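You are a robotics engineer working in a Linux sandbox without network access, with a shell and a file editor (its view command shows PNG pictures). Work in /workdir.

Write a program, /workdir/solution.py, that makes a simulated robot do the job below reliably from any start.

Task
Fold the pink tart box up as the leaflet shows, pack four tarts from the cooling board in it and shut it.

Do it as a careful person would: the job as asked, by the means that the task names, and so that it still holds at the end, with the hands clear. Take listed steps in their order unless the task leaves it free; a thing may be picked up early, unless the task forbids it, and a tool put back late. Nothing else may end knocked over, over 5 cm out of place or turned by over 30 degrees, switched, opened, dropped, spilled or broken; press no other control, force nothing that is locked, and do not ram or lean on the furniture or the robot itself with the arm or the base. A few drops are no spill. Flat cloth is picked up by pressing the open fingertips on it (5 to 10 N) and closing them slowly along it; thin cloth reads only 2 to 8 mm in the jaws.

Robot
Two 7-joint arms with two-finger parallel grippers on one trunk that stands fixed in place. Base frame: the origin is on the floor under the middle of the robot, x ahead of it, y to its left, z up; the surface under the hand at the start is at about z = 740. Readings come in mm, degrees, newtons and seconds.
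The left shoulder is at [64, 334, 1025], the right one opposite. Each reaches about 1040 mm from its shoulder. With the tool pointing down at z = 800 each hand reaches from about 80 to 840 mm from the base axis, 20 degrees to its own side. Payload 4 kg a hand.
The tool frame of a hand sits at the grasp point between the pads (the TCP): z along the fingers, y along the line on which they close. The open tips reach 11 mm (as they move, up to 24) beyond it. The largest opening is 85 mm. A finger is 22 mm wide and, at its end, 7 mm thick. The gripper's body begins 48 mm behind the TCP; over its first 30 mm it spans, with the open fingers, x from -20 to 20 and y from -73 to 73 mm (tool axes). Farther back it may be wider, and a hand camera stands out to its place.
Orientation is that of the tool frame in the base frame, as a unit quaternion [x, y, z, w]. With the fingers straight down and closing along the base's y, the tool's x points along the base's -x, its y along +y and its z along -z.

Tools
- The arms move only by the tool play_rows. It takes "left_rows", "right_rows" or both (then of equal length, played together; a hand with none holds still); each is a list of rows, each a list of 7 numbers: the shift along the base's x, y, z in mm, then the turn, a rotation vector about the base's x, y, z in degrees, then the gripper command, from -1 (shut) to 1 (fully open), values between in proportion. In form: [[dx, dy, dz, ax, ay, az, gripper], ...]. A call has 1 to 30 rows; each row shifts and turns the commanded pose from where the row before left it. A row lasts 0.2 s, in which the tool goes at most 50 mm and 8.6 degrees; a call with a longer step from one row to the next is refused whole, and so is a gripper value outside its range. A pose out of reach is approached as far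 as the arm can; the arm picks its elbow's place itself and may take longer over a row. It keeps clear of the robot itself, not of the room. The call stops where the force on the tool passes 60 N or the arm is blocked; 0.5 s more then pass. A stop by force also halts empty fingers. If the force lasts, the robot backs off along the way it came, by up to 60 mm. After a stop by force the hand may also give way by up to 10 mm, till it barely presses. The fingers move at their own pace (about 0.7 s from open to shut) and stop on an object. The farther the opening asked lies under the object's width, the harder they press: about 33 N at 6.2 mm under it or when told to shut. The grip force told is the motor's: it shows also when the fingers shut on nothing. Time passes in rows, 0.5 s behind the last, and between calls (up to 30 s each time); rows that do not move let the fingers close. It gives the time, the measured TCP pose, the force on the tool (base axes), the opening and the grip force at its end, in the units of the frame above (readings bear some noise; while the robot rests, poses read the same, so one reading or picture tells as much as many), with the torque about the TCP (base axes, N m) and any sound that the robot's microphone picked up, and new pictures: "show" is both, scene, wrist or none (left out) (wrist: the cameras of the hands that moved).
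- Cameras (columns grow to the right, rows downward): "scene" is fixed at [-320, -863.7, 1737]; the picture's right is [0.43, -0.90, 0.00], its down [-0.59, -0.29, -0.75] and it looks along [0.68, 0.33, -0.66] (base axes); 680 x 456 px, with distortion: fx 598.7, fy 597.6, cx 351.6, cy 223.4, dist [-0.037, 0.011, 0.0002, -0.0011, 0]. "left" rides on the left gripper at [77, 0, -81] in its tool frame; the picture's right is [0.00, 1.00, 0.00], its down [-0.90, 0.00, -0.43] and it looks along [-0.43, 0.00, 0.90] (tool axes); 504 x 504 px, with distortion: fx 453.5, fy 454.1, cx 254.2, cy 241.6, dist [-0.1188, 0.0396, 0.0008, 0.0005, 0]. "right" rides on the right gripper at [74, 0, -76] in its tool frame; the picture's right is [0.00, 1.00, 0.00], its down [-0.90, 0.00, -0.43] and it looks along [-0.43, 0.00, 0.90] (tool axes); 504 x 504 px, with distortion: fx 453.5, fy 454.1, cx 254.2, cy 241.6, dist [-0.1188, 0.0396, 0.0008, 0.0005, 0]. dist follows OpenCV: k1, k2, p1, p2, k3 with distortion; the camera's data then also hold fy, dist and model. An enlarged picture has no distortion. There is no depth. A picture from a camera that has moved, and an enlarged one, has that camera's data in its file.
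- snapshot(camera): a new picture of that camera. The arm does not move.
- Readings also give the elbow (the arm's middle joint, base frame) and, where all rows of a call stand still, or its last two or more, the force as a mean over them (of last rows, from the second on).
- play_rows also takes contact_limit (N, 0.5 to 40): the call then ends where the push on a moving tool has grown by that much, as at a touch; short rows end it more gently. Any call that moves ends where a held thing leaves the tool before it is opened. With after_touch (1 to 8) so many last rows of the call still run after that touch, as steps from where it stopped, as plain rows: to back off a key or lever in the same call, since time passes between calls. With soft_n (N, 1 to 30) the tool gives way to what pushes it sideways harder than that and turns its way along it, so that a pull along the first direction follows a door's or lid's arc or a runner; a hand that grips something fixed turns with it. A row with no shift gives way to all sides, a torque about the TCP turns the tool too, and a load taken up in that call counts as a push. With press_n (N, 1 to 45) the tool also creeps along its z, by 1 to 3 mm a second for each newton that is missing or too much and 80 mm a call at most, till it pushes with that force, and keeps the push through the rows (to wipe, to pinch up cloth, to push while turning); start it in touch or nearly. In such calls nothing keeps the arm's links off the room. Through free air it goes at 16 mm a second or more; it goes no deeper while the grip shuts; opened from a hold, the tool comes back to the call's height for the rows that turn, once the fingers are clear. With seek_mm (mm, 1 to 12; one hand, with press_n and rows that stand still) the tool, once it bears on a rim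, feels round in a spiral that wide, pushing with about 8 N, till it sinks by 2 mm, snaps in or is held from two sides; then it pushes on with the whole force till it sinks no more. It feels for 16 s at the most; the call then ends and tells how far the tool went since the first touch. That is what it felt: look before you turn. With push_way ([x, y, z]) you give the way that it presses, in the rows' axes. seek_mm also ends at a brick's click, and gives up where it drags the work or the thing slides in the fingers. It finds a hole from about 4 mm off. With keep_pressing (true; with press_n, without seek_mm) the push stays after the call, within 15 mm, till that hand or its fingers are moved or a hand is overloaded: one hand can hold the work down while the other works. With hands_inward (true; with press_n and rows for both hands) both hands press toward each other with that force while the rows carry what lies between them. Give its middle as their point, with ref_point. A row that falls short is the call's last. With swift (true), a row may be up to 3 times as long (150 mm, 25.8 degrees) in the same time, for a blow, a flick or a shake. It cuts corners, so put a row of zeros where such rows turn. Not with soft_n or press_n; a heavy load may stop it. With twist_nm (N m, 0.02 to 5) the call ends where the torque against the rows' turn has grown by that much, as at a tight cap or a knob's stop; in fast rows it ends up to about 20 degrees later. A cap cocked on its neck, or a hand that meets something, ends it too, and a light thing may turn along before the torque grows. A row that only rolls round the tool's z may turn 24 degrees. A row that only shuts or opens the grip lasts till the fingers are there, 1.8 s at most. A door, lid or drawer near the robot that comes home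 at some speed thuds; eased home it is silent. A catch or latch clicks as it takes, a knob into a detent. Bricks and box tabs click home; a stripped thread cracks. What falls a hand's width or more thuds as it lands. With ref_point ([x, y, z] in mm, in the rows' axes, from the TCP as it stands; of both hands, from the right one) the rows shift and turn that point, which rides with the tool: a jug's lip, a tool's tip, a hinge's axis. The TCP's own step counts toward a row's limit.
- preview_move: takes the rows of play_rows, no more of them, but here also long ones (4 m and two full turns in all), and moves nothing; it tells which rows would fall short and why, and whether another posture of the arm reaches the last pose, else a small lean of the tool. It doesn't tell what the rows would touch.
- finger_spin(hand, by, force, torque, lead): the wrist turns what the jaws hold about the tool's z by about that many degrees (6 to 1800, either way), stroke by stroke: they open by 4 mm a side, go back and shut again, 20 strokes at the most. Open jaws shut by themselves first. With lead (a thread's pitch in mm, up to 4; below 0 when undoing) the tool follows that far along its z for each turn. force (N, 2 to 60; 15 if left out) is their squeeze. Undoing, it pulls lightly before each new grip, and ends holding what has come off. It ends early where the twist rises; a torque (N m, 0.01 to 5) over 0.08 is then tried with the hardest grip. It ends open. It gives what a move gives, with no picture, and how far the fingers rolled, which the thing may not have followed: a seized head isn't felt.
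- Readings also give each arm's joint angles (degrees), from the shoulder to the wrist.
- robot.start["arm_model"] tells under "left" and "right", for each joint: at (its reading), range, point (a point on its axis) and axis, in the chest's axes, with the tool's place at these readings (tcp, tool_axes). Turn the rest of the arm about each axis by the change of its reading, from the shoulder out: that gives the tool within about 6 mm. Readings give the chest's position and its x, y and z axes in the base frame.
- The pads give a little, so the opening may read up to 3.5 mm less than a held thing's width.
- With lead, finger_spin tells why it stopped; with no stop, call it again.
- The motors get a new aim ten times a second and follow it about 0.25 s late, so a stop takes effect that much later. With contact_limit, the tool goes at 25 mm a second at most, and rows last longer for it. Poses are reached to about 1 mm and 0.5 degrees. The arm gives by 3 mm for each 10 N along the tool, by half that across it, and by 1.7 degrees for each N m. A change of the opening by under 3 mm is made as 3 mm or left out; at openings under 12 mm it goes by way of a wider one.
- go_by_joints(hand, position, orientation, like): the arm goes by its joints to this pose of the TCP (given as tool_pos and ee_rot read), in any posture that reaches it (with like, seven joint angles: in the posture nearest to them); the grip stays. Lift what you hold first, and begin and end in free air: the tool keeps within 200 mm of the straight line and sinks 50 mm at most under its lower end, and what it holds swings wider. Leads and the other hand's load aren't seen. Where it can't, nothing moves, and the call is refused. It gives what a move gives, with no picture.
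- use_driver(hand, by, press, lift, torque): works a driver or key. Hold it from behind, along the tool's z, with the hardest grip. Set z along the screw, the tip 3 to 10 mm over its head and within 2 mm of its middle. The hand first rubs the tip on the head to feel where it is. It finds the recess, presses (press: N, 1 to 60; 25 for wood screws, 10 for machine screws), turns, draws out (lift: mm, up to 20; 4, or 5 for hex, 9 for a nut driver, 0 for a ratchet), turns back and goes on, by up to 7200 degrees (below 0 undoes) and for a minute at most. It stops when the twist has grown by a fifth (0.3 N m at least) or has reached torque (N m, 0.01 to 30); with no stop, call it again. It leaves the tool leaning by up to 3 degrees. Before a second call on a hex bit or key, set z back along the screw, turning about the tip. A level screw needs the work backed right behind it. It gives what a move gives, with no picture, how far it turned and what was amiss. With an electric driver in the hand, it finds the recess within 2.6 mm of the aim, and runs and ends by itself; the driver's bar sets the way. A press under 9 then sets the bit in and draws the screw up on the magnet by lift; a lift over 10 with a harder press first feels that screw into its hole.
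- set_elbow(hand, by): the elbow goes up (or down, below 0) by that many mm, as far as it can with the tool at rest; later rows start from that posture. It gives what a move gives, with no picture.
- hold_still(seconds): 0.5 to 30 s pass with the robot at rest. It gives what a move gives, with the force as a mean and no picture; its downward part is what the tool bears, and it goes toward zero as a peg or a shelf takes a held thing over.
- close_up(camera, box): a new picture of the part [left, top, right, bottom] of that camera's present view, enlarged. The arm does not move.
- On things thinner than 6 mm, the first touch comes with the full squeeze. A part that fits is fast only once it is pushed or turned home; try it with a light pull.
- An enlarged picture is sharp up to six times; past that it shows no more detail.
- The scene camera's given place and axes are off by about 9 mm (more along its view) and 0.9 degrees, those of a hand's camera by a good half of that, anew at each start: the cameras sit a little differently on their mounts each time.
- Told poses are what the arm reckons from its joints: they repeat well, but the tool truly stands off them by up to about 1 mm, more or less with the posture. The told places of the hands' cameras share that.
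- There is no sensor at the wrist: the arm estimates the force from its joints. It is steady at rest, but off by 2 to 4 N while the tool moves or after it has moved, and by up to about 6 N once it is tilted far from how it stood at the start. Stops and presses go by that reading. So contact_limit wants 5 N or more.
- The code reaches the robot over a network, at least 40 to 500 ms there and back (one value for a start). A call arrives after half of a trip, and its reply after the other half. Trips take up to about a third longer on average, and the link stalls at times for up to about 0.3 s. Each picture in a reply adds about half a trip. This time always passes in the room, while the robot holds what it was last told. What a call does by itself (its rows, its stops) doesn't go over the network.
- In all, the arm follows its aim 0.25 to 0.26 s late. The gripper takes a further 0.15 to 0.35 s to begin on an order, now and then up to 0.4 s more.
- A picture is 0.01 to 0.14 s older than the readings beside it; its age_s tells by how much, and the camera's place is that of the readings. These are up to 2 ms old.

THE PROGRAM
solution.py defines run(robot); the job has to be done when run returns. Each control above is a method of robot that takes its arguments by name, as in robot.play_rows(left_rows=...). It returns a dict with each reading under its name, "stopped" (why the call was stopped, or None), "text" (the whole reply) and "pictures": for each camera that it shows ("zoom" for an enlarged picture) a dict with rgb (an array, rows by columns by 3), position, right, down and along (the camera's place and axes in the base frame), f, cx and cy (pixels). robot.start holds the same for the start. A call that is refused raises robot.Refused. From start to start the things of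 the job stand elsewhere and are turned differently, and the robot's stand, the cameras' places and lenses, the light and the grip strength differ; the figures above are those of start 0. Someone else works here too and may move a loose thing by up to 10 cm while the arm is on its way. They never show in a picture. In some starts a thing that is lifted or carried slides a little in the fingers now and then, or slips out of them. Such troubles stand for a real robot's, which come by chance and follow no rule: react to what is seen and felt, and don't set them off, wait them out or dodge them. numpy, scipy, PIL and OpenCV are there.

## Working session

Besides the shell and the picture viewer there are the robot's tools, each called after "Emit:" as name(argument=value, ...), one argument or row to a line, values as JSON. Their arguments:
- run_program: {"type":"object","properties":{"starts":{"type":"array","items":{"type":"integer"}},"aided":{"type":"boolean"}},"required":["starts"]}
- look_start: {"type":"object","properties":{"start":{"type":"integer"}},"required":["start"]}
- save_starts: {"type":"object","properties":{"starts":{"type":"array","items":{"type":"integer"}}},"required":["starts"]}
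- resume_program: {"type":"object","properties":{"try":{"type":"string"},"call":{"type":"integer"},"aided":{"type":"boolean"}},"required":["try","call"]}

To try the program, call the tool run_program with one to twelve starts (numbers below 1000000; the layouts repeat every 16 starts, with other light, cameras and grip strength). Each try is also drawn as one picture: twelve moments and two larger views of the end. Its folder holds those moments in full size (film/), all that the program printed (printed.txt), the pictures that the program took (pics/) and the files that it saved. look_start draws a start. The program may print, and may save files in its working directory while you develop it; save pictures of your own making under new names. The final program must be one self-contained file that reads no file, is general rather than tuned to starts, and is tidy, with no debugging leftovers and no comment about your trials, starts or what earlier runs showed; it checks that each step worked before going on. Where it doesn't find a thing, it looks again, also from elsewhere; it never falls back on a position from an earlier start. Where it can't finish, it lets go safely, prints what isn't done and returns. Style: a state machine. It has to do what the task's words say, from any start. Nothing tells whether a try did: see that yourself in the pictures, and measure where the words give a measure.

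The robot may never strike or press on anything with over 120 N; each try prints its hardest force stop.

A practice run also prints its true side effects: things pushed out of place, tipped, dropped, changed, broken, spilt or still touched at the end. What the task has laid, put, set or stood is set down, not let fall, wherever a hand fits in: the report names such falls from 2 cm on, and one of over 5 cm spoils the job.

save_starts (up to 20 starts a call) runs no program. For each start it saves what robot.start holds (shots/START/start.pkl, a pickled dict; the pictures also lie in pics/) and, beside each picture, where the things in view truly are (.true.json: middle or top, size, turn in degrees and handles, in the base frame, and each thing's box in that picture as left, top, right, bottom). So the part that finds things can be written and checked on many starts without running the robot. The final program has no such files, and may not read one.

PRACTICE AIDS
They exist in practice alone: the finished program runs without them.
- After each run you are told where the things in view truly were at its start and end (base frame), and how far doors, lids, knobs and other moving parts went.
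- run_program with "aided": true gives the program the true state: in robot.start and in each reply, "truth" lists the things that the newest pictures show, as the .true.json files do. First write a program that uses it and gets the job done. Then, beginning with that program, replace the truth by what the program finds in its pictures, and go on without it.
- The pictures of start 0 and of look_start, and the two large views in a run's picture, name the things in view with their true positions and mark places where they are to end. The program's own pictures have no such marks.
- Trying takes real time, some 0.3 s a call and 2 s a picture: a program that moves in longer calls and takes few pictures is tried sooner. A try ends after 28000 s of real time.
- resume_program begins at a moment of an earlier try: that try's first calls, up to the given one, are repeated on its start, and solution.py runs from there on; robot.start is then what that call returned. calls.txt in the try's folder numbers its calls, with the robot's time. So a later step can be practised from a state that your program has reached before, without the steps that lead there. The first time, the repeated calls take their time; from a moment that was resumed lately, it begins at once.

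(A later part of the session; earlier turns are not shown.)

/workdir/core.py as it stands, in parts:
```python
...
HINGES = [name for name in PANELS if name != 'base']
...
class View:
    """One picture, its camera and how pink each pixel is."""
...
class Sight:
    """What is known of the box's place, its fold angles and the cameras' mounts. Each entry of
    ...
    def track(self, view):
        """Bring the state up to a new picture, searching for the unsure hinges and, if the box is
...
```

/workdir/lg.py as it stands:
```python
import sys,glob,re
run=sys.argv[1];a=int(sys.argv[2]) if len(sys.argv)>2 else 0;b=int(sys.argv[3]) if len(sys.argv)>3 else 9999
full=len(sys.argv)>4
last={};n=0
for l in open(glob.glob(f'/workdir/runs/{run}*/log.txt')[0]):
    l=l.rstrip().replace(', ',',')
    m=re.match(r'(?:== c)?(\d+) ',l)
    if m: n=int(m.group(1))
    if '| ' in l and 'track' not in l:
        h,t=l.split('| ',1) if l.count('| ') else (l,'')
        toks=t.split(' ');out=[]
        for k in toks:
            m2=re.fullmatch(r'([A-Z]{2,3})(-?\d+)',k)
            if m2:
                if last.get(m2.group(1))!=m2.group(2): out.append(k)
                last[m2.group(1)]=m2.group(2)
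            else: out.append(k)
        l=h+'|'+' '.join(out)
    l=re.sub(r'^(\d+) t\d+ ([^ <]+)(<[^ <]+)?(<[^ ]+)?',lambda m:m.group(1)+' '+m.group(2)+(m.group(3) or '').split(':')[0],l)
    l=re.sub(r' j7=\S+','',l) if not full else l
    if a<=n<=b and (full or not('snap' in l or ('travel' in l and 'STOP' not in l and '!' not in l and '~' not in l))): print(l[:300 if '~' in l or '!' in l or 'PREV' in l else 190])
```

```bash
cd /workdir && cat src/a_base.py src/d_push.py
```

```text
"""Fold the pink tart box, pack four tarts in it and shut it.

The flat blank is pushed until its right side overhangs the table's edge. One hand then holds it
down while the other folds each panel past its place, since card springs back. A hinged model of
the blank, fitted to the hand cameras' pictures, gives its place and every fold angle, and each
state of the job checks its result with that model.

Box frame: origin on the table under the middle of the base, y toward the lid, x toward the robot,
z up. Lengths are in mm, angles in degrees and forces in N.
"""
import itertools
import re
from collections import Counter, namedtuple
from contextlib import contextmanager

import cv2
import numpy as np
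from scipy.spatial.transform import Rotation


class Failure(Exception):
    """A step did not work; the state machine decides whether to try it again."""


class Astray(Failure):
    """The box has to be pushed back to its place before the step is tried again."""


# --------------------------------------------------------------------------------- geometry

def vec(*values):
    return np.array(values, float)


UP = vec(0, 0, 1)


def unit(v):
    return np.asarray(v, float) / np.linalg.norm(v)


def cos_sin(degrees):
    return np.cos(np.radians(degrees)), np.sin(np.radians(degrees))


def heading(degrees):
    return vec(*cos_sin(degrees), 0)


def bearing(v):
    return np.degrees(np.arctan2(v[1], v[0]))


def wrap(degrees):
    return (degrees + 180) % 360 - 180


def turn(rotation_vector):
    return Rotation.from_rotvec(np.array(rotation_vector, float), degrees=True).as_matrix()


def turn_vector(matrix):
    return Rotation.from_matrix(matrix).as_rotvec(degrees=True)


class Frame:
    """A level frame, given by its origin and the heading of its x axis in the base frame."""

    def __init__(self, origin=(0, 0, 0), yaw=0):
        self.origin, self.yaw, self.axes = vec(*origin), yaw, turn(UP * yaw)

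    def to_base(self, points):
        return np.asarray(points, float) @ self.axes.T + self.origin

    def from_base(self, points):
        return (np.asarray(points, float) - self.origin) @ self.axes


BASE = Frame()


# --------------------------------------------------------------------------------- the blank

CARD = 3.0
Panel = namedtuple('Panel', 'parent hinge out length outline')


def both_halves(half):
    return half + [(-x, y) for x, y in reversed(half)]


def lay_out_panels():
    """Each panel's parent, hinge point, direction away from the hinge, length and outline."""
    def panel(parent, x, y, out, outline):
        hinge, out, outline = vec(x, y, CARD / 2), vec(*out, 0), np.array(outline, float)
        return Panel(parent, hinge, out, ((outline - hinge[:2]) @ out[:2]).max(), outline)

    def strip(parent, y, half):
        return panel(parent, 0, y, (0, np.sign(y)), both_halves(half))

    panels = {
        'base': panel(None, 0, 0, (0, 1), both_halves([(76.4, -81.5), (76.4, 81.5)])),
        'front wall': strip('base', -81.5, [(76.6, -81.5), (77.8, -88), (77.8, -124.6)]),
        'wall top': strip('front wall', -124.6, [(73.8, -124.6), (73.8, -130.8)]),
        'inner wall': strip('wall top', -130.8, [
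            (73.8, -130.8), (71.3, -172.5), (59, -172.5), (57.5, -175.6), (26.5, -175.6),
            (25, -172.5)]),
        'back wall': strip('base', 81.5, [(76.4, 81.5), (76.4, 124.7)]),
        'lid': strip('back wall', 124.7, [(72, 124.7), (72, 277.7)]),
        'flap': strip('lid', 277.7, [(67.5, 277.7), (55.8, 312.6)]),
    }
    for side, sign in (('left', -1), ('right', 1)):
        def sided(parent, x, y, out, outline):
            return panel(parent, sign * x, y, (sign * out[0], out[1]),
                         [(sign * u, v) for u, v in outline])
        wall = side + ' side'
        panels[wall] = sided('base', 76.4, 0, (1, 0), [
            (76.4, -78.2), (120, -78.2), (120, 78.2), (76.4, 78.2)])
        panels[side + ' back ear'] = sided(wall, 99, 78.2, (0, 1), [
            (79.5, 78.2), (118, 78.2), (118, 108.5), (108, 128.9), (79.5, 128.9)])
        panels[side + ' front ear'] = sided(wall, 99, -78.2, (0, -1), [
            (79.5, -78.2), (118, -78.2), (118, -115), (108, -134.5), (79.5, -134.5)])
        panels[side + ' wing'] = sided('lid', 72, 205, (1, 0), [
            (72, 130.5), (80, 132.5), (89, 139.5), (98, 151), (107.3, 170), (107.3, 257.7),
            (72, 271.2)])
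    return panels


PANELS = lay_out_panels()
HINGES = [name for name in PANELS if name != 'base']


def carried_by(hinges):
    """The panels that move when these hinges turn."""
    moved = []
    for name, panel in PANELS.items():
        if name in hinges or panel.parent in moved:
            moved.append(name)
    return moved


# --------------------------------------------------------------------------------- pushing

OVERHANG_EDGE = 40.0
Push = namedtuple('Push', 'start direction length axes result')


class Pusher:
    """Plans fingertip pushes that bring the box to where its right side overhangs the table.

    Places are (x, y, yaw in radians) of the box's friction centre in the table's frame. The
    fingertip is taken to stick to the card, and the table's friction to resist turning as if it
    acted at the radius of gyration.
    """

    CENTRE, GYRATION = 55j, 135.0
    RUN_UP, STEP, STEPS = 12.0, 3.0, 40

    def __init__(self, sight, table, arm):
        self.table, self.arm = table, arm
        middle = table.frame.from_base(sight.box.to_base((0, self.CENTRE.imag, 0)))
        self.place = complex(*middle[:2]), np.radians(wrap(sight.box.yaw - table.frame.yaw))
        points = sight.card.edge_points(Card.placements(sight.state), np.arange(len(sight.card.owner)))[0]
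        hull = cv2.convexHull(sight.box.from_base(points)[:, :2].astype(np.float32))[:, 0]
        hull = hull[:, 0] + 1j * hull[:, 1] - self.CENTRE
        run = np.r_[0, np.cumsum(np.abs(np.roll(hull, -1) - hull))]
        self.rim = np.interp(np.arange(0, run[-1], 30), run, np.r_[hull, hull[0]])
        self.handles = self.list_handles(sight.state)
        self.goal = self.choose_goal()

    def choose_goal(self):
        """A place along the edge with room round the box, not too near either shoulder."""
        shifts = np.arange(-150, 151, 5)
        middles = (self.place[0].imag + shifts) * 1j - OVERHANG_EDGE
        merit = np.minimum(self.room(middles[:, None] + self.rim).min(1), 25) - 0.1 * np.abs(shifts)
        for arm, enough in ((self.arm, 430), (self.arm.other, 570)):
            shoulder = complex(*self.table.frame.from_base(arm.shoulder)[:2])
            merit += 0.5 * np.minimum(np.abs(middles - self.CENTRE - shoulder), enough)
        return middles[merit.argmax()].imag

    @staticmethod
    def list_handles(state):
        """Where the box can be pushed as it is folded now: point, inward direction and height."""
        handles = []
        for side, sign in (('left', -1), ('right', 1)):
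            if state[side + ' side'] < 20:
                handles += [(sign * 119 + 1j * y, -sign, 0) for y in (-100, -55, -15, 20, 55, 95)]
            else:
                x = 78 + 44 * max(cos_sin(state[side + ' side'])[0], 0)
                handles += [(sign * x + 1j * y, -sign, 44) for y in (-60, -20, 20, 60)]
            if state['back wall'] < 10:
                flat = state[side + ' wing'] < 20
                handles += [(sign * (107 if flat else 74) + 1j * y, -sign, 0 if flat else 35)
                            for y in (185, 242)]
        if state['front wall'] < 10:
            handles += [(x - 175j, 1j, 0) for x in (-42, 42)] + [(-172.5j, 1j, 0)]
        elif state['inner wall'] > 70:
            handles += [(x - 83j, 1j, 44) for x in (-50, 0, 50)]
        if state['back wall'] < 10 and state['flap'] < 20:
            handles += [(x + 313j, -1j, 0) for x in (-35, 35)]
        return handles

    def room(self, points):
        return self.table.room_at(np.stack([points.real, points.imag, 0 * points.real], -1))

    def miss(self, middle, yaw):
        astray = np.maximum(np.abs(middle.imag - self.goal) - 8, 0)
        return np.sqrt((middle.real + OVERHANG_EDGE) ** 2 + (160 * yaw) ** 2 + (0.7 * astray) ** 2)

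    def outcomes(self, middle, yaw, points, normals, directions, step):
        """Places after each step of each push from each place, and which of them are safe."""
        spin = np.exp(1j * yaw)[:, None]
        way, first = directions * spin, middle[:, None] + self.rim * spin
        landing = middle[:, None] + points * spin - way * (self.RUN_UP + 11)
        safe = self.room(landing) > np.where(points.imag > 80, 70, 17)
        first_room = self.room(first).min(1)[:, None] - 1.5
        deepest = np.minimum(first.real.min(1), -190)[:, None] - 12
        middle, yaw, start = middle[:, None], yaw[:, None], yaw[:, None]
        track = []
        for pushed in np.arange(step, self.STEP * self.STEPS + 1, step):
            least_room = np.minimum(first_room, 5 + 0.2 * pushed)
            lever = points * np.exp(1j * yaw)
            inertia, moment = self.GYRATION ** 2 + np.abs(lever) ** 2, lever.conj() * way
            slide = (self.GYRATION ** 2 * way + moment.real * lever) / inertia
            middle, yaw = middle + slide * step, yaw + moment.imag / inertia * step
            rim = middle[..., None] + self.rim * np.exp(1j * yaw)[..., None]
            safe = (safe & (np.abs(np.angle(slide / normals / np.exp(1j * yaw))) < np.radians(40))
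                    & (np.abs(yaw - start) < np.radians(25)) & (rim.real.min(-1) > deepest)
                    & ((middle.real < -25) | (slide.real < 0)) & (self.room(rim).min(-1) > least_room)
                    & ((landing.real < -20) | ((middle + lever).real > 18)))
            track.append((middle, yaw, safe))
        return (np.stack(part, -1) for part in zip(*track))

    def tool_for(self, point, direction):
        """Axes with which the arm can make this push, or None. Behind the box the tool leans
        forward, to keep the camera off what stands there."""
        ends = [vec(spot.real, spot.imag, 0) for spot in (point - 25 * direction, point + 40 * direction)]
        ahead = np.degrees(np.angle(direction))
        trailing = abs(wrap(ahead - self.arm.homeward(self.table.frame, ends[0]))) < 90
        for tilt in (0, 15, 25, 35)[int(direction.real > 0.5):3 + int(trailing)]:
            axes = tool(tilt, ahead, ahead + 180 * trailing)
            poses = [Pose(end - lowest_point(axes) + UP * z, axes) for end in ends for z in (0, 60)]
            if self.arm.strain(self.table.frame, poses) == 0:
                return axes
        return None

    def plan(self):
        """The first of the two pushes that together come nearest to the goal."""
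        middle, yaw = self.place
        spin, options = np.exp(1j * yaw), []
        for (point, normal, height), slant in itertools.product(self.handles, (-25, 0, 25)):
            point, direction = point - self.CENTRE, normal * np.exp(1j * np.radians(slant))
            axes = self.tool_for(middle + point * spin, direction * spin)
            if axes is not None:
                options.append((point, normal, direction, height, axes, abs(slant)))
        if not options:
            raise Failure('the box is out of reach')
        *pushes, heights, tools, slants = (np.array(part) for part in zip(*options))
        middles, yaws, safe = (part[0] for part in self.outcomes(
            np.array([middle]), np.array([yaw]), *pushes, self.STEP))
        misses = np.where(safe, self.miss(middles, yaws), np.inf)
        costs = misses.copy()
        which, when = np.nonzero(safe & (np.arange(self.STEPS) % 4 == 3))
        if len(which):
            *places, fine = self.outcomes(middles[which, when], yaws[which, when], *pushes, 2 * self.STEP)
            later = np.where(fine, self.miss(*places), np.inf).min((1, 2))
            costs[which, when] = np.minimum(costs[which, when], later + 4 + 0.12 * misses[which, when])
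        costs += 0.03 * slants[:, None]
        best, steps = np.unravel_index(costs.argmin(), costs.shape)
        if not safe[best, steps]:
            raise Failure('no push is free')
        point, _, direction, height, axes, _ = options[best]
        slant = np.angle(direction / options[best][1])
        front = 11 * (axes[2, 2] < -0.999) + max(height, 2) * np.hypot(*axes[:2, 2]) / -axes[2, 2]
        start = middle + (point - direction * (self.RUN_UP + front + 8 * abs(np.tan(slant)))) * spin
        origin = middles[best, steps] - self.CENTRE * np.exp(1j * yaws[best, steps])
        return Push(vec(start.real, start.imag, 0), heading(np.degrees(np.angle(direction * spin))),
                    self.RUN_UP + (steps + 1) * self.STEP, axes,
                    (vec(origin.real, origin.imag, 0), np.degrees(yaws[best, steps])))
```

```bash
cd /workdir && python lg.py 066_start34 93 170 | cut -c1-200
```

```text
   track True 0.87 2.6s err[0.0,-0.9,0.7] -0.2  | est RS90 RFE-33 RBE-33
== c93 t171 fold_left_side err[0.0,-0.9,0.7] -0.2  edge 46,42 |
94 rise:805<park R4 tip[-6.1,23.7,80.3] F[2.1,-0.3,-1.0] w0.0g25.8 |box[3.0,1.1] -0.2 RS89
   track True 0.89 0.3s err[0.7,-0.2,0.7] -0.3  | est
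100 touches:721<press_down L2 tip[2.8,-53.0,12.3] F[1.2,-1.4,1.1] w0.0g21.5 |box[0.7,-0.2] -0.3
101 press_down:1193<hold L6 tip[2.8,-52.8,9.3] F[8.6,-6.5,33.8] w0.0g26.1 |box[-0.3,-0.2] -0.3
102 press_down:1195<hold L3 tip[2.7,-52.7,9.4] F[5.0,-4.1,33.6] w0.0g26.5 |box[-0.3,-0.2] -0.3
   track True 0.83 0.2s err[-0.0,-0.3,0.7] -0.3  | est
106 probe:1150<touch_table R4 tip[-138.2,-50.4,11.7] F[1.7,1.9,-0.8] w0.0g28.8 |box[-0.0,-0.3] -0.3
107 probe:1152<touch_table R3 tip[-139.3,-50.3,1.8] F[3.1,1.7,2.3] w0.0g29.1 |box[-0.0,-0.3] -0.3
108 lift_by_edge:1282<fold R7 tip[-129.5,-47.0,3.5] F[-12.9,-0.5,-1.5] w0.0g26.3 |box[1.0,0.7] -1.3 LS2
109 lift_by_edge:1285<fold R9 tip[-109.6,-50.3,29.6] F[0.7,1.2,-1.3] w0.0g29.2 |box[2.0,0.7] -1.3 LS7
110 lift_by_edge:1287<fold R1 tip[-138.0,-50.2,32.5] F[0.8,1.0,-0.2] w0.0g29.4 |box[2.0,0.7] -1.3
111 rise:805<lift_by_edge R4 tip[-138.1,-49.8,167.3] F[2.2,1.6,-1.7] w0.0g29.1 |box[2.0,0.7] -1.3
   track True 0.77 2.4s err[0.3,-0.2,0.7] -0.3 LBE12/0 LFE-6/0 | est LS9 LFE-6 LBE12
115 probe:1150<touch_table R4 tip[-139.0,-50.8,12.3] F[1.7,-1.1,-1.3] w0.0g27.4 |box[0.3,-0.2] -0.3
116 probe:1152<touch_table R3 tip[-139.5,-50.8,1.8] F[2.7,1.3,0.9] w0.0g27.2 |box[0.3,-0.2] -0.3
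117 lift_by_edge:1282<fold R7 tip[-128.5,-48.0,5.9] F[-15.9,-2.8,1.1] w0.0g25.8 |box[1.3,0.8] -1.3 LS12
118 lift_by_edge:1285<fold R9 tip[-113.7,-48.1,30.9] F[-5.3,1.9,0.2] w0.0g26.0 |box[2.3,0.9] -1.3 LS52
119 lift_by_edge:1287<fold R1 tip[-139.6,-50.3,33.1] F[3.6,0.6,-1.7] w0.0g27.3 |box[2.3,0.9] -1.3 LS23
120 lift_by_edge:1294<fold R3 tip[-138.9,44.8,6.4] F[2.6,-2.0,-0.5] w0.0g27.9 |box[1.3,0.8] -1.3
121 lift_by_edge:1295<fold R8 tip[-102.9,44.8,33.9] F[-2.9,-0.1,3.0] w0.0g26.1 |box[2.3,0.9] -1.3 LS67
122 overfold:1210<lift_by_edge R11 tip[-58.8,43.7,26.4] F[-5.1,-1.6,7.5] w0.0g25.9 |box[2.3,0.9] -1.3 LS138 LBE-6 LFE-6
123 overfold:1213<lift_by_edge R3 tip[-56.7,43.8,23.7] F[-8.1,-0.5,10.4] w0.0g26.0 |box[2.3,0.9] -1.3 LS144 LBE-19 LFE-19
124 overfold:1213<lift_by_edge R3 tip[-56.0,43.9,22.7] F[-7.1,-0.5,9.5] w0.0g26.1 |box[2.3,0.9] -1.3 LS146 LBE-26 LFE-26
125 overfold:1213<lift_by_edge R3 tip[-55.6,43.9,22.2] F[-7.0,-0.6,9.1] w0.0g25.6 |box[2.3,0.9] -1.3 LS147 LBE-28 LFE-28
126 overfold:1213<lift_by_edge R3 tip[-55.6,43.9,22.2] F[-6.9,-0.8,9.5] w0.0g25.9 |box[2.3,0.9] -1.3
127 wait:647<overfold L0 tip[3.3,-51.9,9.5] F[4.2,-1.9,33.1] w0.0g26.5 R0 tip[-55.3,44.0,22.3] F[-7.0,-0.6,9.2] w0.0g25.7 |box[2.3,0.9] -1.3
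128 overfold:1216<lift_by_edge R6 tip[-117.6,45.2,87.2] F[2.2,0.2,-1.0] w0.0g27.4 |box[2.3,0.9] -1.3 LS86 LBE-12 LFE-12
129 rise:805<lift_by_edge R3 tip[-118.3,45.3,166.6] F[1.7,-2.0,-1.6] w0.0g27.8 |box[2.3,0.9] -1.3
   track True 0.76 2.4s err[0.2,-0.2,0.7] 0.3 LS75/86 LBE-4/-12 LFE2/-12 | est LS75 LFE2 LBE-4
133 lift_by_edge:1294<fold R5 tip[-139.0,45.0,7.5] F[1.4,-1.2,0.0] w0.0g22.6 |box[-0.8,-0.3] 0.3
134 lift_by_edge:1295<fold R8 tip[-97.8,44.7,30.5] F[1.5,0.9,-0.6] w0.0g23.2 |box[-0.8,-0.3] 0.3
135 overfold:1210<lift_by_edge R13 tip[-56.9,45.3,21.6] F[-6.4,2.5,12.9] w0.0g26.0 |box[-0.8,-0.3] 0.3 LS149 LBE-35 LFE-35
136 overfold:1213<lift_by_edge R3 tip[-53.4,45.1,15.2] F[-5.9,3.3,14.0] w0.0g25.6 |box[-0.8,-0.3] 0.3 LS160 LBE-77 LFE-77
137 overfold:1213<lift_by_edge R3 tip[-53.3,45.1,15.2] F[-5.9,3.3,14.1] w0.0g26.1 |box[-0.8,-0.3] 0.3 LBE-78 LFE-78
138 overfold:1213<lift_by_edge R3 tip[-53.3,45.0,15.1] F[-5.7,2.9,14.2] w0.0g25.9 |box[-0.8,-0.3] 0.3 LS161
139 overfold:1213<lift_by_edge R3 tip[-53.3,45.0,15.1] F[-5.7,2.9,14.0] w0.0g25.9 |box[-0.8,-0.3] 0.3
140 wait:647<overfold L0 tip[2.1,-52.8,9.6] F[3.4,-1.7,32.7] w0.0g25.5 R0 tip[-53.2,45.0,15.1] F[-5.6,3.0,14.1] w0.0g25.6 |box[-0.8,-0.3] 0.3
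141 overfold:1216<lift_by_edge R6 tip[-106.7,45.0,88.1] F[1.3,-1.3,-1.3] w0.0g23.0 |box[-0.8,-0.3] 0.3 LS96 LBE-44 LFE-44
142 rise:805<lift_by_edge R3 tip[-106.4,45.9,166.6] F[0.9,0.1,-1.8] w0.0g23.0 |box[-0.8,-0.3] 0.3
   track True 0.97 2.3s err[-0.5,-0.1,0.7] 0.5  | est LS96 LFE-45 LBE-44
== c144 t265 fold_back_ears err[-0.5,-0.1,0.7] 0.5  edge 47,31 |
147 swing_ear:1316<fold R3 tip[-115.3,76.0,56.7] F[-0.2,0.8,-0.8] w0.0g29.0 |box[-0.5,-0.1] 0.5
148 touches:721<swing_ear R1 tip[-114.7,76.2,21.6] F[2.3,0.4,-1.3] w0.0g28.9 |box[-0.5,-0.1] -0.5
149 swing_ear:1319<fold R19 tip[-48.7,48.6,14.2] F[3.3,-0.6,-1.6] w0.0g28.8 |box[4.8,-4.8] -3.5 LS83 LBE164
150 wait:647<swing_ear L0 tip[3.0,-57.2,9.7] F[4.4,-6.2,32.7] w0.0g25.8 |box[3.7,-3.9] -3.5 LBE163
151 swing_ear:1321<fold R9 tip[-49.5,108.5,165.9] F[1.0,-0.6,-1.2] w0.0g28.9 |box[3.7,-3.9] -3.5 LBE96
152 lift_elbow:796<travel R0 tip[-50.0,108.9,166.4] F[0.4,0.5,-2.2] w0.0g28.8 |box[3.7,-3.9] -3.5 !right hand out of reach,approached as far as the arm can: row 1
   track True 0.97 1.0s err[0.6,-0.5,0.7] 0.0  | est LBE96
157 swing_ear:1316<fold R3 tip[120.1,87.3,56.1] F[0.3,-0.5,-1.0] w0.0g27.8 |box[0.6,-0.5] 0.0
158 touches:721<swing_ear R1 tip[120.0,87.9,20.2] F[1.4,-1.7,-2.1] w0.0g27.9 |box[0.5,0.5] 0.0
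159 swing_ear:1319<fold R19 tip[49.5,50.1,12.7] F[0.9,1.4,-1.7] w0.0g28.4 |box[-0.5,0.3] 0.0 RS85 RBE158
160 wait:647<swing_ear L0 tip[1.8,-52.3,9.5] F[3.0,-3.9,33.6] w0.0g26.2 |box[-0.5,0.3] 0.0 RS84 RBE157
161 swing_ear:1321<fold R9 tip[50.5,114.2,165.6] F[0.2,-1.1,-4.6] w0.0g28.1 |box[-0.5,0.3] 0.0 RBE92
   track True 0.93 1.0s err[0.3,-0.7,0.7] -0.0  | est RBE91
== c163 t319 fold_front_ears err[0.3,-0.7,0.7] -0.0  edge 53,21 |
164 rise:805<park L4 tip[6.3,-54.0,93.8] F[0.1,-1.3,0.0] w0.0g21.7 |box[1.3,-0.6] -0.0
165 lift_elbow:796<travel L0 tip[6.0,-53.9,93.3] F[-0.8,-1.5,0.3] w0.0g22.3 |box[1.3,-0.6] -0.0 !left hand out of reach,approached as far as the arm can: row 1
   track True 0.97 0.2s err[-0.2,-0.1,0.7] -0.3  | est
FAILURE fold_front_ears the box has left its place at the edge
169 rise:805<withdraw L2 tip[174.0,-76.0,181.2] F[1.1,-2.1,-2.0] w0.0g21.6 |box[-0.2,-0.1] -0.3
```

```bash
cd /workdir && cat src/b_sight.py
```

```text
class Card:
    """The blank as hinged slabs: pink on both faces and not pink on the cut edges."""

    CELL, CORNER, SHAPE = 0.25, vec(-130, -185), (2040, 1040)

    def __init__(self):
        self.labels = np.zeros(self.SHAPE, np.uint8)
        rows = []
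        for index, panel in enumerate(PANELS.values()):
            cells = np.round((panel.outline - self.CORNER) / self.CELL - 0.5).astype(np.int32)
            cv2.fillPoly(self.labels, [cells], index + 1)
            for a, b in zip(panel.outline, np.roll(panel.outline, -1, 0)):
                count = int(np.linalg.norm(b - a) / 4.5)
                rows += [(index, *(a + (b - a) * (k + 0.5) / count), z, *unit(b - a), 0)
                         for k in range(count) for z in (0, CARD)]
        rows = np.array(rows)
        self.owner, self.points, self.tangents = rows[:, 0].astype(int), rows[:, 1:4], rows[:, 4:]

    @staticmethod
    def placements(state):
        """Turn and shift that take each panel from the flat blank to its place."""
        placed = {}
        for name, panel in PANELS.items():
            if panel.parent is None:
                placed[name] = turn(UP * state['yaw']), vec(state['x'], state['y'], state['z'])
            else:
                axes, shift = placed[panel.parent]
                fold = turn(vec(panel.out[1], -panel.out[0], 0) * state[name])
                placed[name] = axes @ fold, shift + axes @ (panel.hinge - fold @ panel.hinge)
        return tuple(np.array(part) for part in zip(*placed.values()))

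    def edge_points(self, placements, chosen):
        axes, shifts = (part[self.owner[chosen]] for part in placements)
        return (np.einsum('nij,nj->ni', axes, self.points[chosen]) + shifts,
                np.einsum('nij,nj->ni', axes, self.tangents[chosen]))

    def label_at(self, points):
        cells = np.clip((points[:, :2] - self.CORNER) / self.CELL, 0, vec(*self.SHAPE[::-1]) - 1)
        return self.labels[cells[:, 1].astype(int), cells[:, 0].astype(int)]

    def cast(self, placements, eye, targets):
        """Whether each ray from the eye meets pink first, and how far off it meets card."""
        rays = targets - eye
        rays /= np.linalg.norm(rays, axis=1, keepdims=True)
        pink, depth = np.zeros(len(rays), bool), np.full(len(rays), np.inf)
        for label, (axes, shift) in enumerate(zip(*placements), 1):
            start, way = (eye - shift) @ axes, rays @ axes
            near = CARD if start[2] > CARD / 2 else 0.0
            entered = None
            for z in np.linspace(near, CARD - near, 4):
                along = (z - start[2]) / np.where(np.abs(way[:, 2]) < 1e-6, 1e-6, way[:, 2])
                found = self.label_at(start + way * along[:, None])
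                entered = found > 0 if entered is None else entered
                hit = (found == label) & (along > 0) & (along < depth)
                pink[hit], depth[hit] = entered[hit], along[hit]
        return pink, depth

    def contours(self, placements, view, chosen):
        """Those of the chosen edge points that part pink from the rest in a view: their indices,
        their pixels and the picture directions that point out of the pink."""
        points, tangents = self.edge_points(placements, chosen)
        sight = points - view.eye
        across = np.cross(tangents, sight)
        across *= 0.8 / (np.linalg.norm(across, axis=1, keepdims=True) + 1e-9)
        pink, depth = (part.reshape(2, -1) for part in self.cast(
            placements, view.eye, np.vstack([points - across, points + across])))
        pixels = view.project(points)
        keep = ((pink[0] != pink[1]) & (view.sample(view.clear, pixels) > 0.99)
                & (depth.min(0) > np.linalg.norm(sight, axis=1) - 8))
        ahead = view.project(points + tangents) - pixels
        normals = ahead[:, ::-1] * (1, -1) / (np.linalg.norm(ahead, axis=1, keepdims=True) + 1e-9)
        side = ((view.project(points + across) - pixels) * normals).sum(1)
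        normals *= (np.sign(side) * np.where(pink[0], 1, -1))[:, None]
        return chosen[keep], pixels[keep], normals[keep]


# --------------------------------------------------------------------------------- seeing

OFF_PICTURE = -9999.0


class View:
    """One picture, its camera and how pink each pixel is."""

    def __init__(self, camera, picture, hidden=()):
        self.camera, self.picture = camera, picture
        self.told_axes = np.array([picture[key] for key in ('right', 'down', 'along')], float).T
        self.eye, self.axes = vec(*picture['position']), self.told_axes
        self.rgb = cv2.GaussianBlur(np.asarray(picture['rgb'], np.float32), (0, 0), 0.7)
        red, green, blue = cv2.split(self.rgb)
        total = red + green + blue + 30
        tint = (red + blue - 2 * green) / total
        counts, steps = np.histogram(tint[total > 150], 24, (-0.06, 0.045))
        neutral = float(steps[np.convolve(counts, (1, 2, 1), 'same').argmax()] + 0.002)
        self.pinkness = (tint - neutral) * total
        self.pink = np.clip((tint - neutral - 0.02) / 0.05, 0, 1)
        self.clear = np.zeros(total.shape, np.float32)
        self.clear[4:-4, 4:-4] = 1
        for corners in hidden:
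            pixels = self.project(corners, 25)
            if (pixels != OFF_PICTURE).all():
                cv2.fillConvexPoly(self.clear, cv2.convexHull(np.round(pixels).astype(np.int32)), 0)
        self.evidence = (2 * self.pink - 1) * self.clear

    def mount(self, state):
        """Take in the camera's offsets from its told place."""
        offsets = [state.get((self.camera, k), 0) for k in range(6)]
        self.eye = self.picture['position'] + self.told_axes @ offsets[:3]
        self.axes = self.told_axes @ turn(offsets[3:])

    def project(self, points, widest=1.0):
        local = (points - self.eye) @ self.axes
        flat = local[..., :2] / np.maximum(local[..., 2:], 1e-3)
        x, y = flat[..., 0], flat[..., 1]
        k1, k2, p1, p2, k3 = self.picture.get('dist', np.zeros(5))
        r2 = np.minimum(x * x + y * y, 1.0)
        scale = 1 + r2 * (k1 + r2 * (k2 + r2 * k3))
        u = x * scale + 2 * p1 * x * y + p2 * (r2 + 2 * x * x)
        v = y * scale + 2 * p2 * x * y + p1 * (r2 + 2 * y * y)
        pixels = np.stack([self.picture['f'] * u + self.picture['cx'],
                           self.picture.get('fy', self.picture['f']) * v + self.picture['cy']], -1)
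        return np.where((x * x + y * y < widest)[..., None], pixels, OFF_PICTURE)

    @staticmethod
    def sample(image, pixels):
        """The image's values at these pixels, zero outside it."""
        if pixels.size == 0:
            return np.zeros(pixels.shape[:-1] + image.shape[2:])
        grid = pixels.astype(np.float32)
        values = cv2.remap(image, grid if grid.ndim == 3 else grid[None], None, cv2.INTER_LINEAR)
        return values if grid.ndim == 3 else values[0]


def level_grid(frame, xs, ys, z=0.0):
    """Base frame points of a level grid; its rows run along the frame's x."""
    x, y = np.meshgrid(xs, ys)
    return frame.to_base(np.stack([x, y, np.full(x.shape, float(z))], -1))


class Sight:
    """What is known of the box's place, its fold angles and the cameras' mounts. Each entry of
    unsure gives ranges of angles for hinges that have to be searched for together."""

    def __init__(self, table_height):
        self.card = Card()
        self.state = {'x': 0.0, 'y': 0.0, 'z': table_height, 'yaw': 0.0,
                      **{name: 0.0 for name in HINGES}}
        self.unsure = ()

    @property
    def box(self):
        return Frame([self.state[key] for key in 'xyz'], self.state['yaw'])

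    def measure(self, view, reach, panels=tuple(PANELS)):
        """Pair the model's contours with the steps in pinkness up to reach pixels away."""
        view.mount(self.state)
        wanted = np.array([name in panels for name in PANELS])[self.card.owner]
        chosen, pixels, normals = self.card.contours(
            Card.placements(self.state), view, np.flatnonzero(wanted))
        offsets = np.arange(-reach - 1.5, reach + 1.6, 0.5)
        line = pixels[:, None] + normals[:, None] * offsets[:, None]
        amount, share = view.sample(view.pinkness, line), view.sample(view.pink, line)
        drop, offsets = amount[:, :-4] - amount[:, 4:], offsets[2:-2]
        merit = ((share[:, :-4] - share[:, 4:] + drop / 60)
                 * np.exp(-0.5 * (offsets / (0.8 * reach)) ** 2))
        best = offsets[merit.argmax(1)][:, None]
        weights = np.maximum(drop, 0) ** 2 * (np.abs(offsets - best) <= 1.5) + 1e-9
        shift = (weights * offsets).sum(1) / weights.sum(1)
        found = merit.max(1, initial=0) > 0.3
        return chosen[found], (pixels + normals * shift[:, None])[found], normals[found], len(found)

    def misfit(self, state, views, pairs):
        placements, parts = Card.placements(state), []
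        for view, (chosen, pixels, normals, _) in zip(views, pairs):
            view.mount(state)
            points = self.card.edge_points(placements, chosen)[0]
            parts.append(((view.project(points) - pixels) * normals).sum(1))
        return np.concatenate(parts)

    def fit(self, views, spreads, reaches=(10, 6, 3, 2)):
        """Adjust the named parts of the state, each held to its present value by its spread.
        Returns for each view the share of the model's contour that is found in place."""
        names = list(spreads)
        prior = np.array([self.state.setdefault(name, 0.0) for name in names])
        stiffness = np.array([spreads[name] for name in names], float) ** -2
        for reach in reaches:
            pairs = [self.measure(view, reach) for view in views]
            errors = self.misfit(self.state, views, pairs)
            slopes = np.stack([
                self.misfit({**self.state, name: self.state[name] + 0.01}, views, pairs) - errors
                for name in names], 1) / 0.01
            now, step = np.array([self.state[name] for name in names]), np.zeros(len(names))
            for _ in range(6):
                weighted = slopes.T * 0.2 / (1 + ((errors + slopes @ step) * 4 / reach) ** 2)
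                step = np.linalg.solve(weighted @ slopes + np.diag(stiffness),
                                       stiffness * (prior - now) - weighted @ errors)
            self.state.update(zip(names, now + step))
        return [float((np.abs(self.misfit(self.state, [view], [pair])) < 1.5).sum()
                      / max(pair[3], 40)) for view, pair in zip(views, pairs)]

    def cover(self, view):
        """By how many pixels the pink outweighs the rest within the model's outline."""
        inside = np.zeros(view.clear.shape, np.uint8)
        for panel, axes, shift in zip(PANELS.values(), *Card.placements(self.state)):
            pixels = view.project(panel.outline @ axes.T[:2] + axes[:, 2] * CARD / 2 + shift, 25)
            if (pixels != OFF_PICTURE).all():
                cv2.fillPoly(inside, [np.round(pixels).astype(np.int32)], 1)
        return float(view.evidence[inside > 0].sum())

    def scan(self, view, ranges):
        """Set these hinges to the angles, out of their ranges, that explain the picture best."""
        panels, expected = carried_by(ranges), tuple(self.state[name] for name in ranges)

        def merit(angles):
            self.state.update(zip(ranges, angles))
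            pair = self.measure(view, 3, panels)
            close = np.exp(-0.5 * (self.misfit(self.state, [view], [pair]) / 2.5) ** 2).sum()
            return close - 0.4 * pair[3] + self.cover(view) / 150

        choices = [expected, *itertools.product(*ranges.values())]
        self.state.update(zip(ranges, max(choices, key=merit)))

    def locate(self, views, radius, turns):
        """Search round the present place for where the model's pink shape matches the pictures.
        Returns the share of that shape that was seen to match."""
        cell, box = 4.0, self.box
        near, wide = (np.arange(-count, count + 1) * cell for count in (92, 92 + int(radius / cell)))
        evidence, seen = 0, 0
        for view in views:
            view.mount(self.state)
            pixels = view.project(level_grid(box, wide, wide, CARD))
            evidence += view.sample(view.evidence, pixels)
            seen += view.sample(view.clear, pixels)
        evidence = (evidence / np.maximum(seen, 1)).astype(np.float32)
        targets = level_grid(box, near, near, CARD).reshape(-1, 3)
        shape = self.card.cast(Card.placements(self.state), views[0].eye, targets)[0]
        shape = shape.reshape(len(near), -1).astype(np.float32)
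        template = 2 * shape - cv2.dilate(shape, np.ones((15, 15)))
        results = []
        for angle in turns:
            turned = cv2.warpAffine(
                template, cv2.getRotationMatrix2D((92, 92), -float(angle), 1), template.shape)
            _, score, _, (i, j) = cv2.minMaxLoc(cv2.matchTemplate(evidence, turned, cv2.TM_CCORR))
            results.append((score, wide[i + 92], wide[j + 92], angle))
        score, x, y, angle = max(results)
        self.state['x'], self.state['y'], _ = box.to_base((x, y, 0))
        self.state['yaw'] = wrap(box.yaw + angle)
        return score / np.abs(template).sum()

    def track(self, view):
        """Bring the state up to a new picture, searching for the unsure hinges and, if the box is
        not where it was, ever more widely for its place. Returns whether it was recognised."""
        place, before, results = {'x': 8, 'y': 8, 'yaw': 4}, dict(self.state), []
        for search in ('here', 'near', 'far'):
            self.state.update(before)
            if search == 'far':
                self.locate([view], 130, range(-40, 41, 3))
            if search != 'here':
                self.fit([view], place, (20, 12, 6, 3))
            for ranges in self.unsure:
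                self.scan(view, ranges)
            folded = {name: 3 for name in HINGES if abs(self.state[name]) > 2}
            self.fit([view], {**place, **folded}, (8, 5, 3, 2))
            share = self.fit([view], place, (2,))[0]
            results.append((share - 0.03 * len(results), dict(self.state)))
            if share > 0.75:
                break
        self.share, state = max(results, key=lambda result: result[0])
        self.state.update(state if self.share > 0.4 else before)
        return self.share > 0.4


def colours(view, pixels):
    """Log brightness and two hues at these pixels."""
    red, green, blue = np.moveaxis(view.sample(view.rgb, pixels), -1, 0)
    total = red + green + blue + 30
    return np.dstack([np.log(total), (red - green) / total, (green - blue) / total])


class Table:
    """The table's near edge and the free room on it, from several views of the flat blank.

    Only what lies in the table's plane stays in place from view to view. The frame has its origin
    on the edge and its x axis pointing off the table.
    """

    CELL = 2.0
    SPAN = np.arange(-500, 500.1, CELL)

    def __init__(self, sight, views):
        middle = sight.box.to_base((0, 55, 0))
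        self.ground = Frame(middle, bearing(-middle))
        grid = level_grid(self.ground, self.SPAN, self.SPAN)
        card = sight.card.label_at(sight.box.from_base(grid).reshape(-1, 3)).reshape(grid.shape[:2])
        away = cv2.distanceTransform((card == 0).astype(np.uint8), cv2.DIST_L2, 5) * self.CELL
        pictures, valid = [], []
        for view in views:
            view.mount(sight.state)
            pixels = view.project(grid)
            pictures.append(colours(view, pixels))
            valid.append(cv2.erode(view.sample(view.clear, pixels), np.ones((5, 5))) > 0.99)
        pictures, valid = np.array(pictures), np.array(valid) & (away > 7)
        beside = valid & (away < 30)
        pictures -= np.median(pictures[beside], 0)
        hue = np.linalg.norm(pictures[..., 1:], axis=-1)
        plain = np.exp(-(hue / 0.035) ** 2 - (pictures[..., 0] / 0.45) ** 2)
        plain = np.where(valid, plain, 0).sum(0) / np.maximum(valid.sum(0), 1)
        self.frame = self.find_edge(pictures, valid, plain)
        coloured = np.where(valid, hue > 0.06, True).all(0) & valid.any(0)
        coloured &= self.frame.from_base(grid)[..., 0] < -5
        coloured = cv2.morphologyEx(coloured.astype(np.uint8), cv2.MORPH_OPEN, np.ones((4, 4)))
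        self.room = np.minimum(cv2.distanceTransform(1 - coloured, cv2.DIST_L2, 5) * self.CELL, 500)

    def find_edge(self, pictures, valid, plain):
        pictures = [cv2.GaussianBlur(picture * (1, 4, 4), (0, 0), 1.0) for picture in pictures]
        down, right = np.array([np.gradient(picture, axis=(0, 1)) for picture in pictures]).swapaxes(0, 1)
        steps = np.sqrt((down ** 2 + right ** 2).sum(-1))
        steps = np.where(valid, steps, np.inf).min(0)
        rows, columns = np.nonzero((valid.sum(0) >= 2) & (steps > 0.015))
        twice = ((right + 1j * down) ** 2).sum(-1)[:, rows, columns]
        facing = np.angle((twice / (np.abs(twice) + 1e-4) * valid[:, rows, columns]).sum(0)) / 2
        inner = np.stack([columns - 5 * np.cos(facing), rows - 5 * np.sin(facing)], 1)
        strength = np.tanh(steps[rows, columns] / 0.06) * View.sample(plain.astype(np.float32), inner)
        points = np.stack([self.SPAN[columns], self.SPAN[rows]], 1)
        lines = []
        for angle in np.arange(-65, 65, 0.5):
            offsets = points @ cos_sin(angle)
            weights = strength * np.cos(facing - np.radians(angle)) ** 16 * (offsets > 15)
            votes = np.convolve(np.bincount(np.abs(offsets / 2).astype(int), weights, 3), (1, 2, 1), 'same')
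            near = weights * steps[rows, columns] * (np.abs(offsets - 2 * votes.argmax() - 1) < 5)
            lines.append((votes.max(), angle, near))
        self.support, angle, weights = max(lines, key=lambda line: line[0], default=(0, 0, 0))
        if self.support < 60:
            raise Failure("the table's edge was not found")
        centre = np.average(points, 0, weights)
        normal = np.linalg.eigh(np.cov(points.T, aweights=weights))[1][:, 0]
        normal *= np.sign(normal @ cos_sin(angle))
        return Frame(self.ground.to_base((*centre, 0)), self.ground.yaw + bearing(normal))

    def room_at(self, points):
        """Distance from points of the table's frame to the nearest thing on the table."""
        local = self.ground.from_base(self.frame.to_base(points))[..., :2]
        cells = np.clip(np.round((local - self.SPAN[0]) / self.CELL), 0, len(self.SPAN) - 1)
        return self.room[cells[..., 1].astype(int), cells[..., 0].astype(int)]


def find_tarts(view, centre, radius, cell=1.5):
    """Tarts, as (merit, middle of the top), whose tops lie at the height of centre and round it.
    A tart is a golden rim round red jam round a golden star."""
    span = np.arange(-radius - 30, radius + 30, cell)
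    grid = level_grid(Frame(centre), span, span)
    pixels = view.project(grid)
    hues, clear = colours(view, pixels), view.sample(view.clear, pixels)
    red = np.clip((hues[..., 1] - hues[..., 2] - 0.14) / 0.1, 0, 1)
    gold = np.clip((hues[..., 2] - 0.07) / 0.06, 0, 1) * np.clip(hues[..., 1] / 0.05, 0, 1)
    offsets = np.arange(-int(32 / cell), int(32 / cell) + 1) * cell
    distance = np.hypot(*np.meshgrid(offsets, offsets))

    def ring(image, inner, outer):
        kernel = np.clip(np.minimum(distance - inner, outer - distance) / cell + 0.5, 0, 1)
        kernel /= kernel.sum()
        return (cv2.filter2D(image * clear, -1, kernel)
                / np.maximum(cv2.filter2D(clear, -1, kernel), 0.7)).clip(0)

    merit = (ring(red, 14, 21) * ring(gold, 22.5, 25.5) * ring(gold, -1, 6)) ** (1 / 3)
    tarts = []
    while merit.max() > 0.45:
        top = grid[np.unravel_index(merit.argmax(), merit.shape)]
        apart = np.linalg.norm(grid - top, axis=-1)
        weights = np.maximum(merit - 0.9 * merit.max(), 0) * (apart < 10)
        tarts.append((merit.max(), (grid * weights[..., None]).sum((0, 1)) / weights.sum()))
        merit[apart < 40] = 0
    return tarts
```

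```bash
cd /workdir && python - <<'E'
import glob,re
for f in sorted(glob.glob('runs/06[1-6]_start*/log.txt')):
    last=''
    for l in open(f):
        if l[0].isdigit(): last=l.split()[0]
        if l.startswith('   track'):
            a,b=l.split('| est')
            est=set(re.findall(r'([A-Z]+)-?\d+',b))
            bad=[(n,int(e),int(t)) for n,e,t in re.findall(r'([A-Z]+)(-?\d+)/(-?\d+)',a) if n in est and abs(int(e)-int(t))>5 and n not in ('LID',)]
            if bad: print(f.split('/')[1],last,a.split()[2],bad)
E
```

```text
061_start10 207 0.89 [('WT', 30, 70), ('IW', 64, 107)]
061_start10 238 0.68 [('BW', 5, 15)]
061_start10 246 0.68 [('BW', 6, 16)]
061_start10 252 0.67 [('BW', 7, 17)]
061_start10 260 0.67 [('BW', 8, 17)]
061_start10 266 0.66 [('BW', 8, 17)]
061_start10 272 0.64 [('BW', 8, 17)]
061_start10 280 0.66 [('BW', 7, 17)]
061_start10 286 0.66 [('BW', 8, 17)]
061_start10 294 0.49 [('BW', 6, 17)]
061_start10 302 0.47 [('BW', 7, 16)]
061_start10 310 0.48 [('BW', 7, 17)]
061_start10 313 0.63 [('BW', 4, 17)]
061_start10 320 0.74 [('BW', 6, 17)]
061_start10 332 0.84 [('BW', 5, 17)]
061_start15 202 0.92 [('WT', 30, 81)]
061_start15 223 0.84 [('BW', 18, 27)]
061_start5 203 0.87 [('WT', 30, 83)]
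061_start5 226 0.84 [('BW', 19, 26)]
061_start5 282 0.82 [('FL', 65, 59)]
061_start6 192 0.92 [('WT', 30, 82)]
061_start6 270 0.85 [('FL', 66, 59)]
061_start7 214 0.78 [('IW', 96, 56)]
061_start7 247 0.92 [('WT', 30, 82)]
061_start8 207 0.93 [('WT', 30, 81)]
065_start19 97 0.85 [('RBE', -36, -30)]
065_start19 221 0.87 [('WT', 30, 82), ('IW', 64, 97)]
065_start19 244 0.85 [('BW', 43, 36)]
065_start19 283 0.88 [('FL', 0, 8)]
065_start24 224 0.92 [('WT', 30, 84)]
065_start24 246 0.84 [('BW', 42, 36)]
065_start26 97 0.80 [('RBE', -43, -34)]
065_start26 222 0.89 [('WT', 30, 82)]
065_start26 244 0.82 [('BW', 44, 37)]
065_start26 282 0.88 [('FL', 0, 7)]
065_start26 291 0.84 [('FL', 39, 22)]
065_start26 485 0.84 [('BW', 58, 52)]
065_start26 552 0.82 [('BW', 59, 52)]
065_start26 556 0.88 [('BW', 59, 52)]
065_start26 586 0.82 [('BW', 60, 52)]
065_start27 78 0.86 [('RBE', -39, -32)]
065_start27 201 0.91 [('WT', 30, 83)]
065_start28 207 0.88 [('WT', 30, 81), ('IW', 64, 98)]
065_start28 228 0.82 [('BW', 43, 37)]
065_start29 214 0.92 [('WT', 30, 82)]
065_start29 236 0.82 [('BW', 41, 35)]
065_start29 274 0.76 [('FL', 54, 4)]
065_start29 352 0.87 [('BW', 46, 40)]
065_start31 181 0.83 [('FW', 41, 51)]
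065_start31 207 0.44 [('FW', 45, 56)]
065_start31 232 0.24 [('FW', 90, 64), ('WT', 84, 0), ('IW', 96, -6)]
065_start31 234 0.42 [('IW', 0, -6)]
065_start31 263 0.56 [('WT', 31, 9), ('IW', 0, 27)]
065_start31 271 0.84 [('WT', 32, 9), ('IW', 0, 27)]
065_start31 296 0.85 [('WT', 0, 31), ('IW', 96, 70)]
066_start16 79 0.86 [('RBE', -46, -29)]
066_start16 205 0.92 [('WT', 30, 84)]
066_start16 226 0.82 [('BW', 42, 36)]
066_start16 324 0.89 [('BW', 46, 40)]
066_start17 213 0.92 [('WT', 29, 55), ('IW', 63, 41)]
066_start17 249 0.88 [('WT', 30, 82), ('IW', 64, 97)]
066_start17 270 0.85 [('BW', 41, 35)]
066_start20 85 0.83 [('RBE', -25, -33)]
066_start20 208 0.78 [('IW', 96, 55)]
066_start20 244 0.93 [('WT', 30, 82)]
066_start20 266 0.84 [('BW', 41, 35)]
066_start21 199 0.92 [('WT', 30, 82)]
066_start21 221 0.85 [('BW', 42, 36)]
066_start22 70 0.84 [('RBE', -43, -29)]
066_start22 192 0.94 [('WT', 30, 70), ('IW', 96, 107)]
066_start22 238 0.72 [('FW', 77, 41), ('WT', 84, 54), ('IW', 32, 59)]
066_start22 272 0.66 [('FW', 90, 41), ('WT', 30, 53)]
066_start23 220 0.91 [('WT', 30, 81)]
066_start23 241 0.78 [('BW', 41, 35)]
066_start25 93 0.82 [('RBE', -39, -32)]
066_start25 219 0.88 [('WT', 30, 83), ('IW', 64, 96)]
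066_start25 240 0.83 [('BW', 43, 37)]
066_start30 203 0.93 [('WT', 30, 70), ('IW', 96, 107)]
066_start30 250 0.77 [('FW', 71, 44), ('WT', 30, 39), ('IW', 96, 69)]
066_start34 113 0.77 [('LBE', 12, 0), ('LFE', -6, 0)]
066_start34 131 0.76 [('LS', 75, 86), ('LBE', -4, -12), ('LFE', 2, -12)]
066_start34 303 0.86 [('WT', 30, 82), ('IW', 64, 97)]
066_start34 429 0.90 [('BW', 46, 40)]
066_start42 219 0.92 [('FW', 60, 50), ('WT', 0, 55), ('IW', 98, 54)]
066_start42 253 0.91 [('WT', 30, 82)]
066_start45 211 0.92 [('WT', 30, 82)]
066_start45 281 0.77 [('FL', 31, 6)]
066_start45 360 0.91 [('BW', 46, 40)]
066_start47 206 0.92 [('WT', 30, 80)]
066_start47 227 0.83 [('BW', 42, 36)]
```

```bash
cd /workdir && cat t_v.py; cat > t_s.py <<'E'
import sys,pickle,glob,time,dv
from core import *
TN={'flap':'lid flap','left wing':'left lid wing','right wing':'right lid wing'}
def load(run,n):
    d=pickle.load(open(f'runs/{run}/view_{n:04d}.pkl','rb'));st,sc=pickle.load(open(f'runs/{run}/scan_{n:04d}.pkl','rb'))
    v=View(d['camera'],d['picture'],d['hidden']);s=Sight(740);s.state.update(st);s.unsure=sc
    t={n:d['truth'].get('pink tart box '+TN.get(n,n),{}).get('now') for n in HINGES}
    return v,s,t,sc
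if __name__=='__main__':
    v,s,t,sc=load('066_start34',131)
    print([(list(r),) for r in sc],{k:round(x) for k,x in s.state.items() if k in HINGES and abs(x)>1},{k:round(x) for k,x in t.items() if x and abs(x)>1})
    st=dict(s.state)
    for order in ((0,1,2),(0,1,2,0),(1,2,0,1,2)):
        s.state.update(st);s.unsure=[sc[i] for i in order];s.track(v);print(order,s.share,{k:round(x) for k,x in s.state.items() if k in HINGES and abs(x)>1})
E
python t_s.py; python t_v.py t 066_start34:131
```

```text
from dv import *
ims=[]
for a in sys.argv[2:]:
    r,n=a.split(':');s,v,t,d=load(r,int(n));im=np.asarray(v.picture['rgb'])[...,::-1].copy()
    cv2.putText(im,a,(5,20),0,0.6,(0,0,255),2);ims.append(im)
    print(a,[(np.round(x['centre']).tolist(),x.get('yaw')) for x in d['tarts']] if sys.argv[1]=='t' else '')
tile(ims,3)
[(['left side'],), (['left front ear'],), (['left back ear'],)] {'left side': 91, 'left back ear': 12, 'left front ear': -6, 'right side': 90, 'right back ear': -32, 'right front ear': -33} {'left side': 86, 'left back ear': -12, 'left front ear': -12, 'right side': 89, 'right back ear': -32, 'right front ear': -32}
(0, 1, 2) 0.7588235294117647 {'left side': 75, 'left back ear': -4, 'left front ear': 2, 'right side': 90, 'right back ear': -32, 'right front ear': -33}
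(0, 1, 2, 0) 0.8156996587030717 {'left side': 87, 'left back ear': -11, 'left front ear': 2, 'right side': 90, 'right back ear': -32, 'right front ear': -33}
(1, 2, 0, 1, 2) 0.9686411149825784 {'left side': 87, 'left back ear': -11, 'left front ear': -13, 'right side': 90, 'right back ear': -32, 'right front ear': -33}
066_start34:131 [([762.0, 302.0, 759.0], 126.0), ([679.0, 304.0, 759.0], 163.0), ([596.0, 305.0, 759.0], -160.0), ([845.0, 301.0, 759.0], 89.0)]
```

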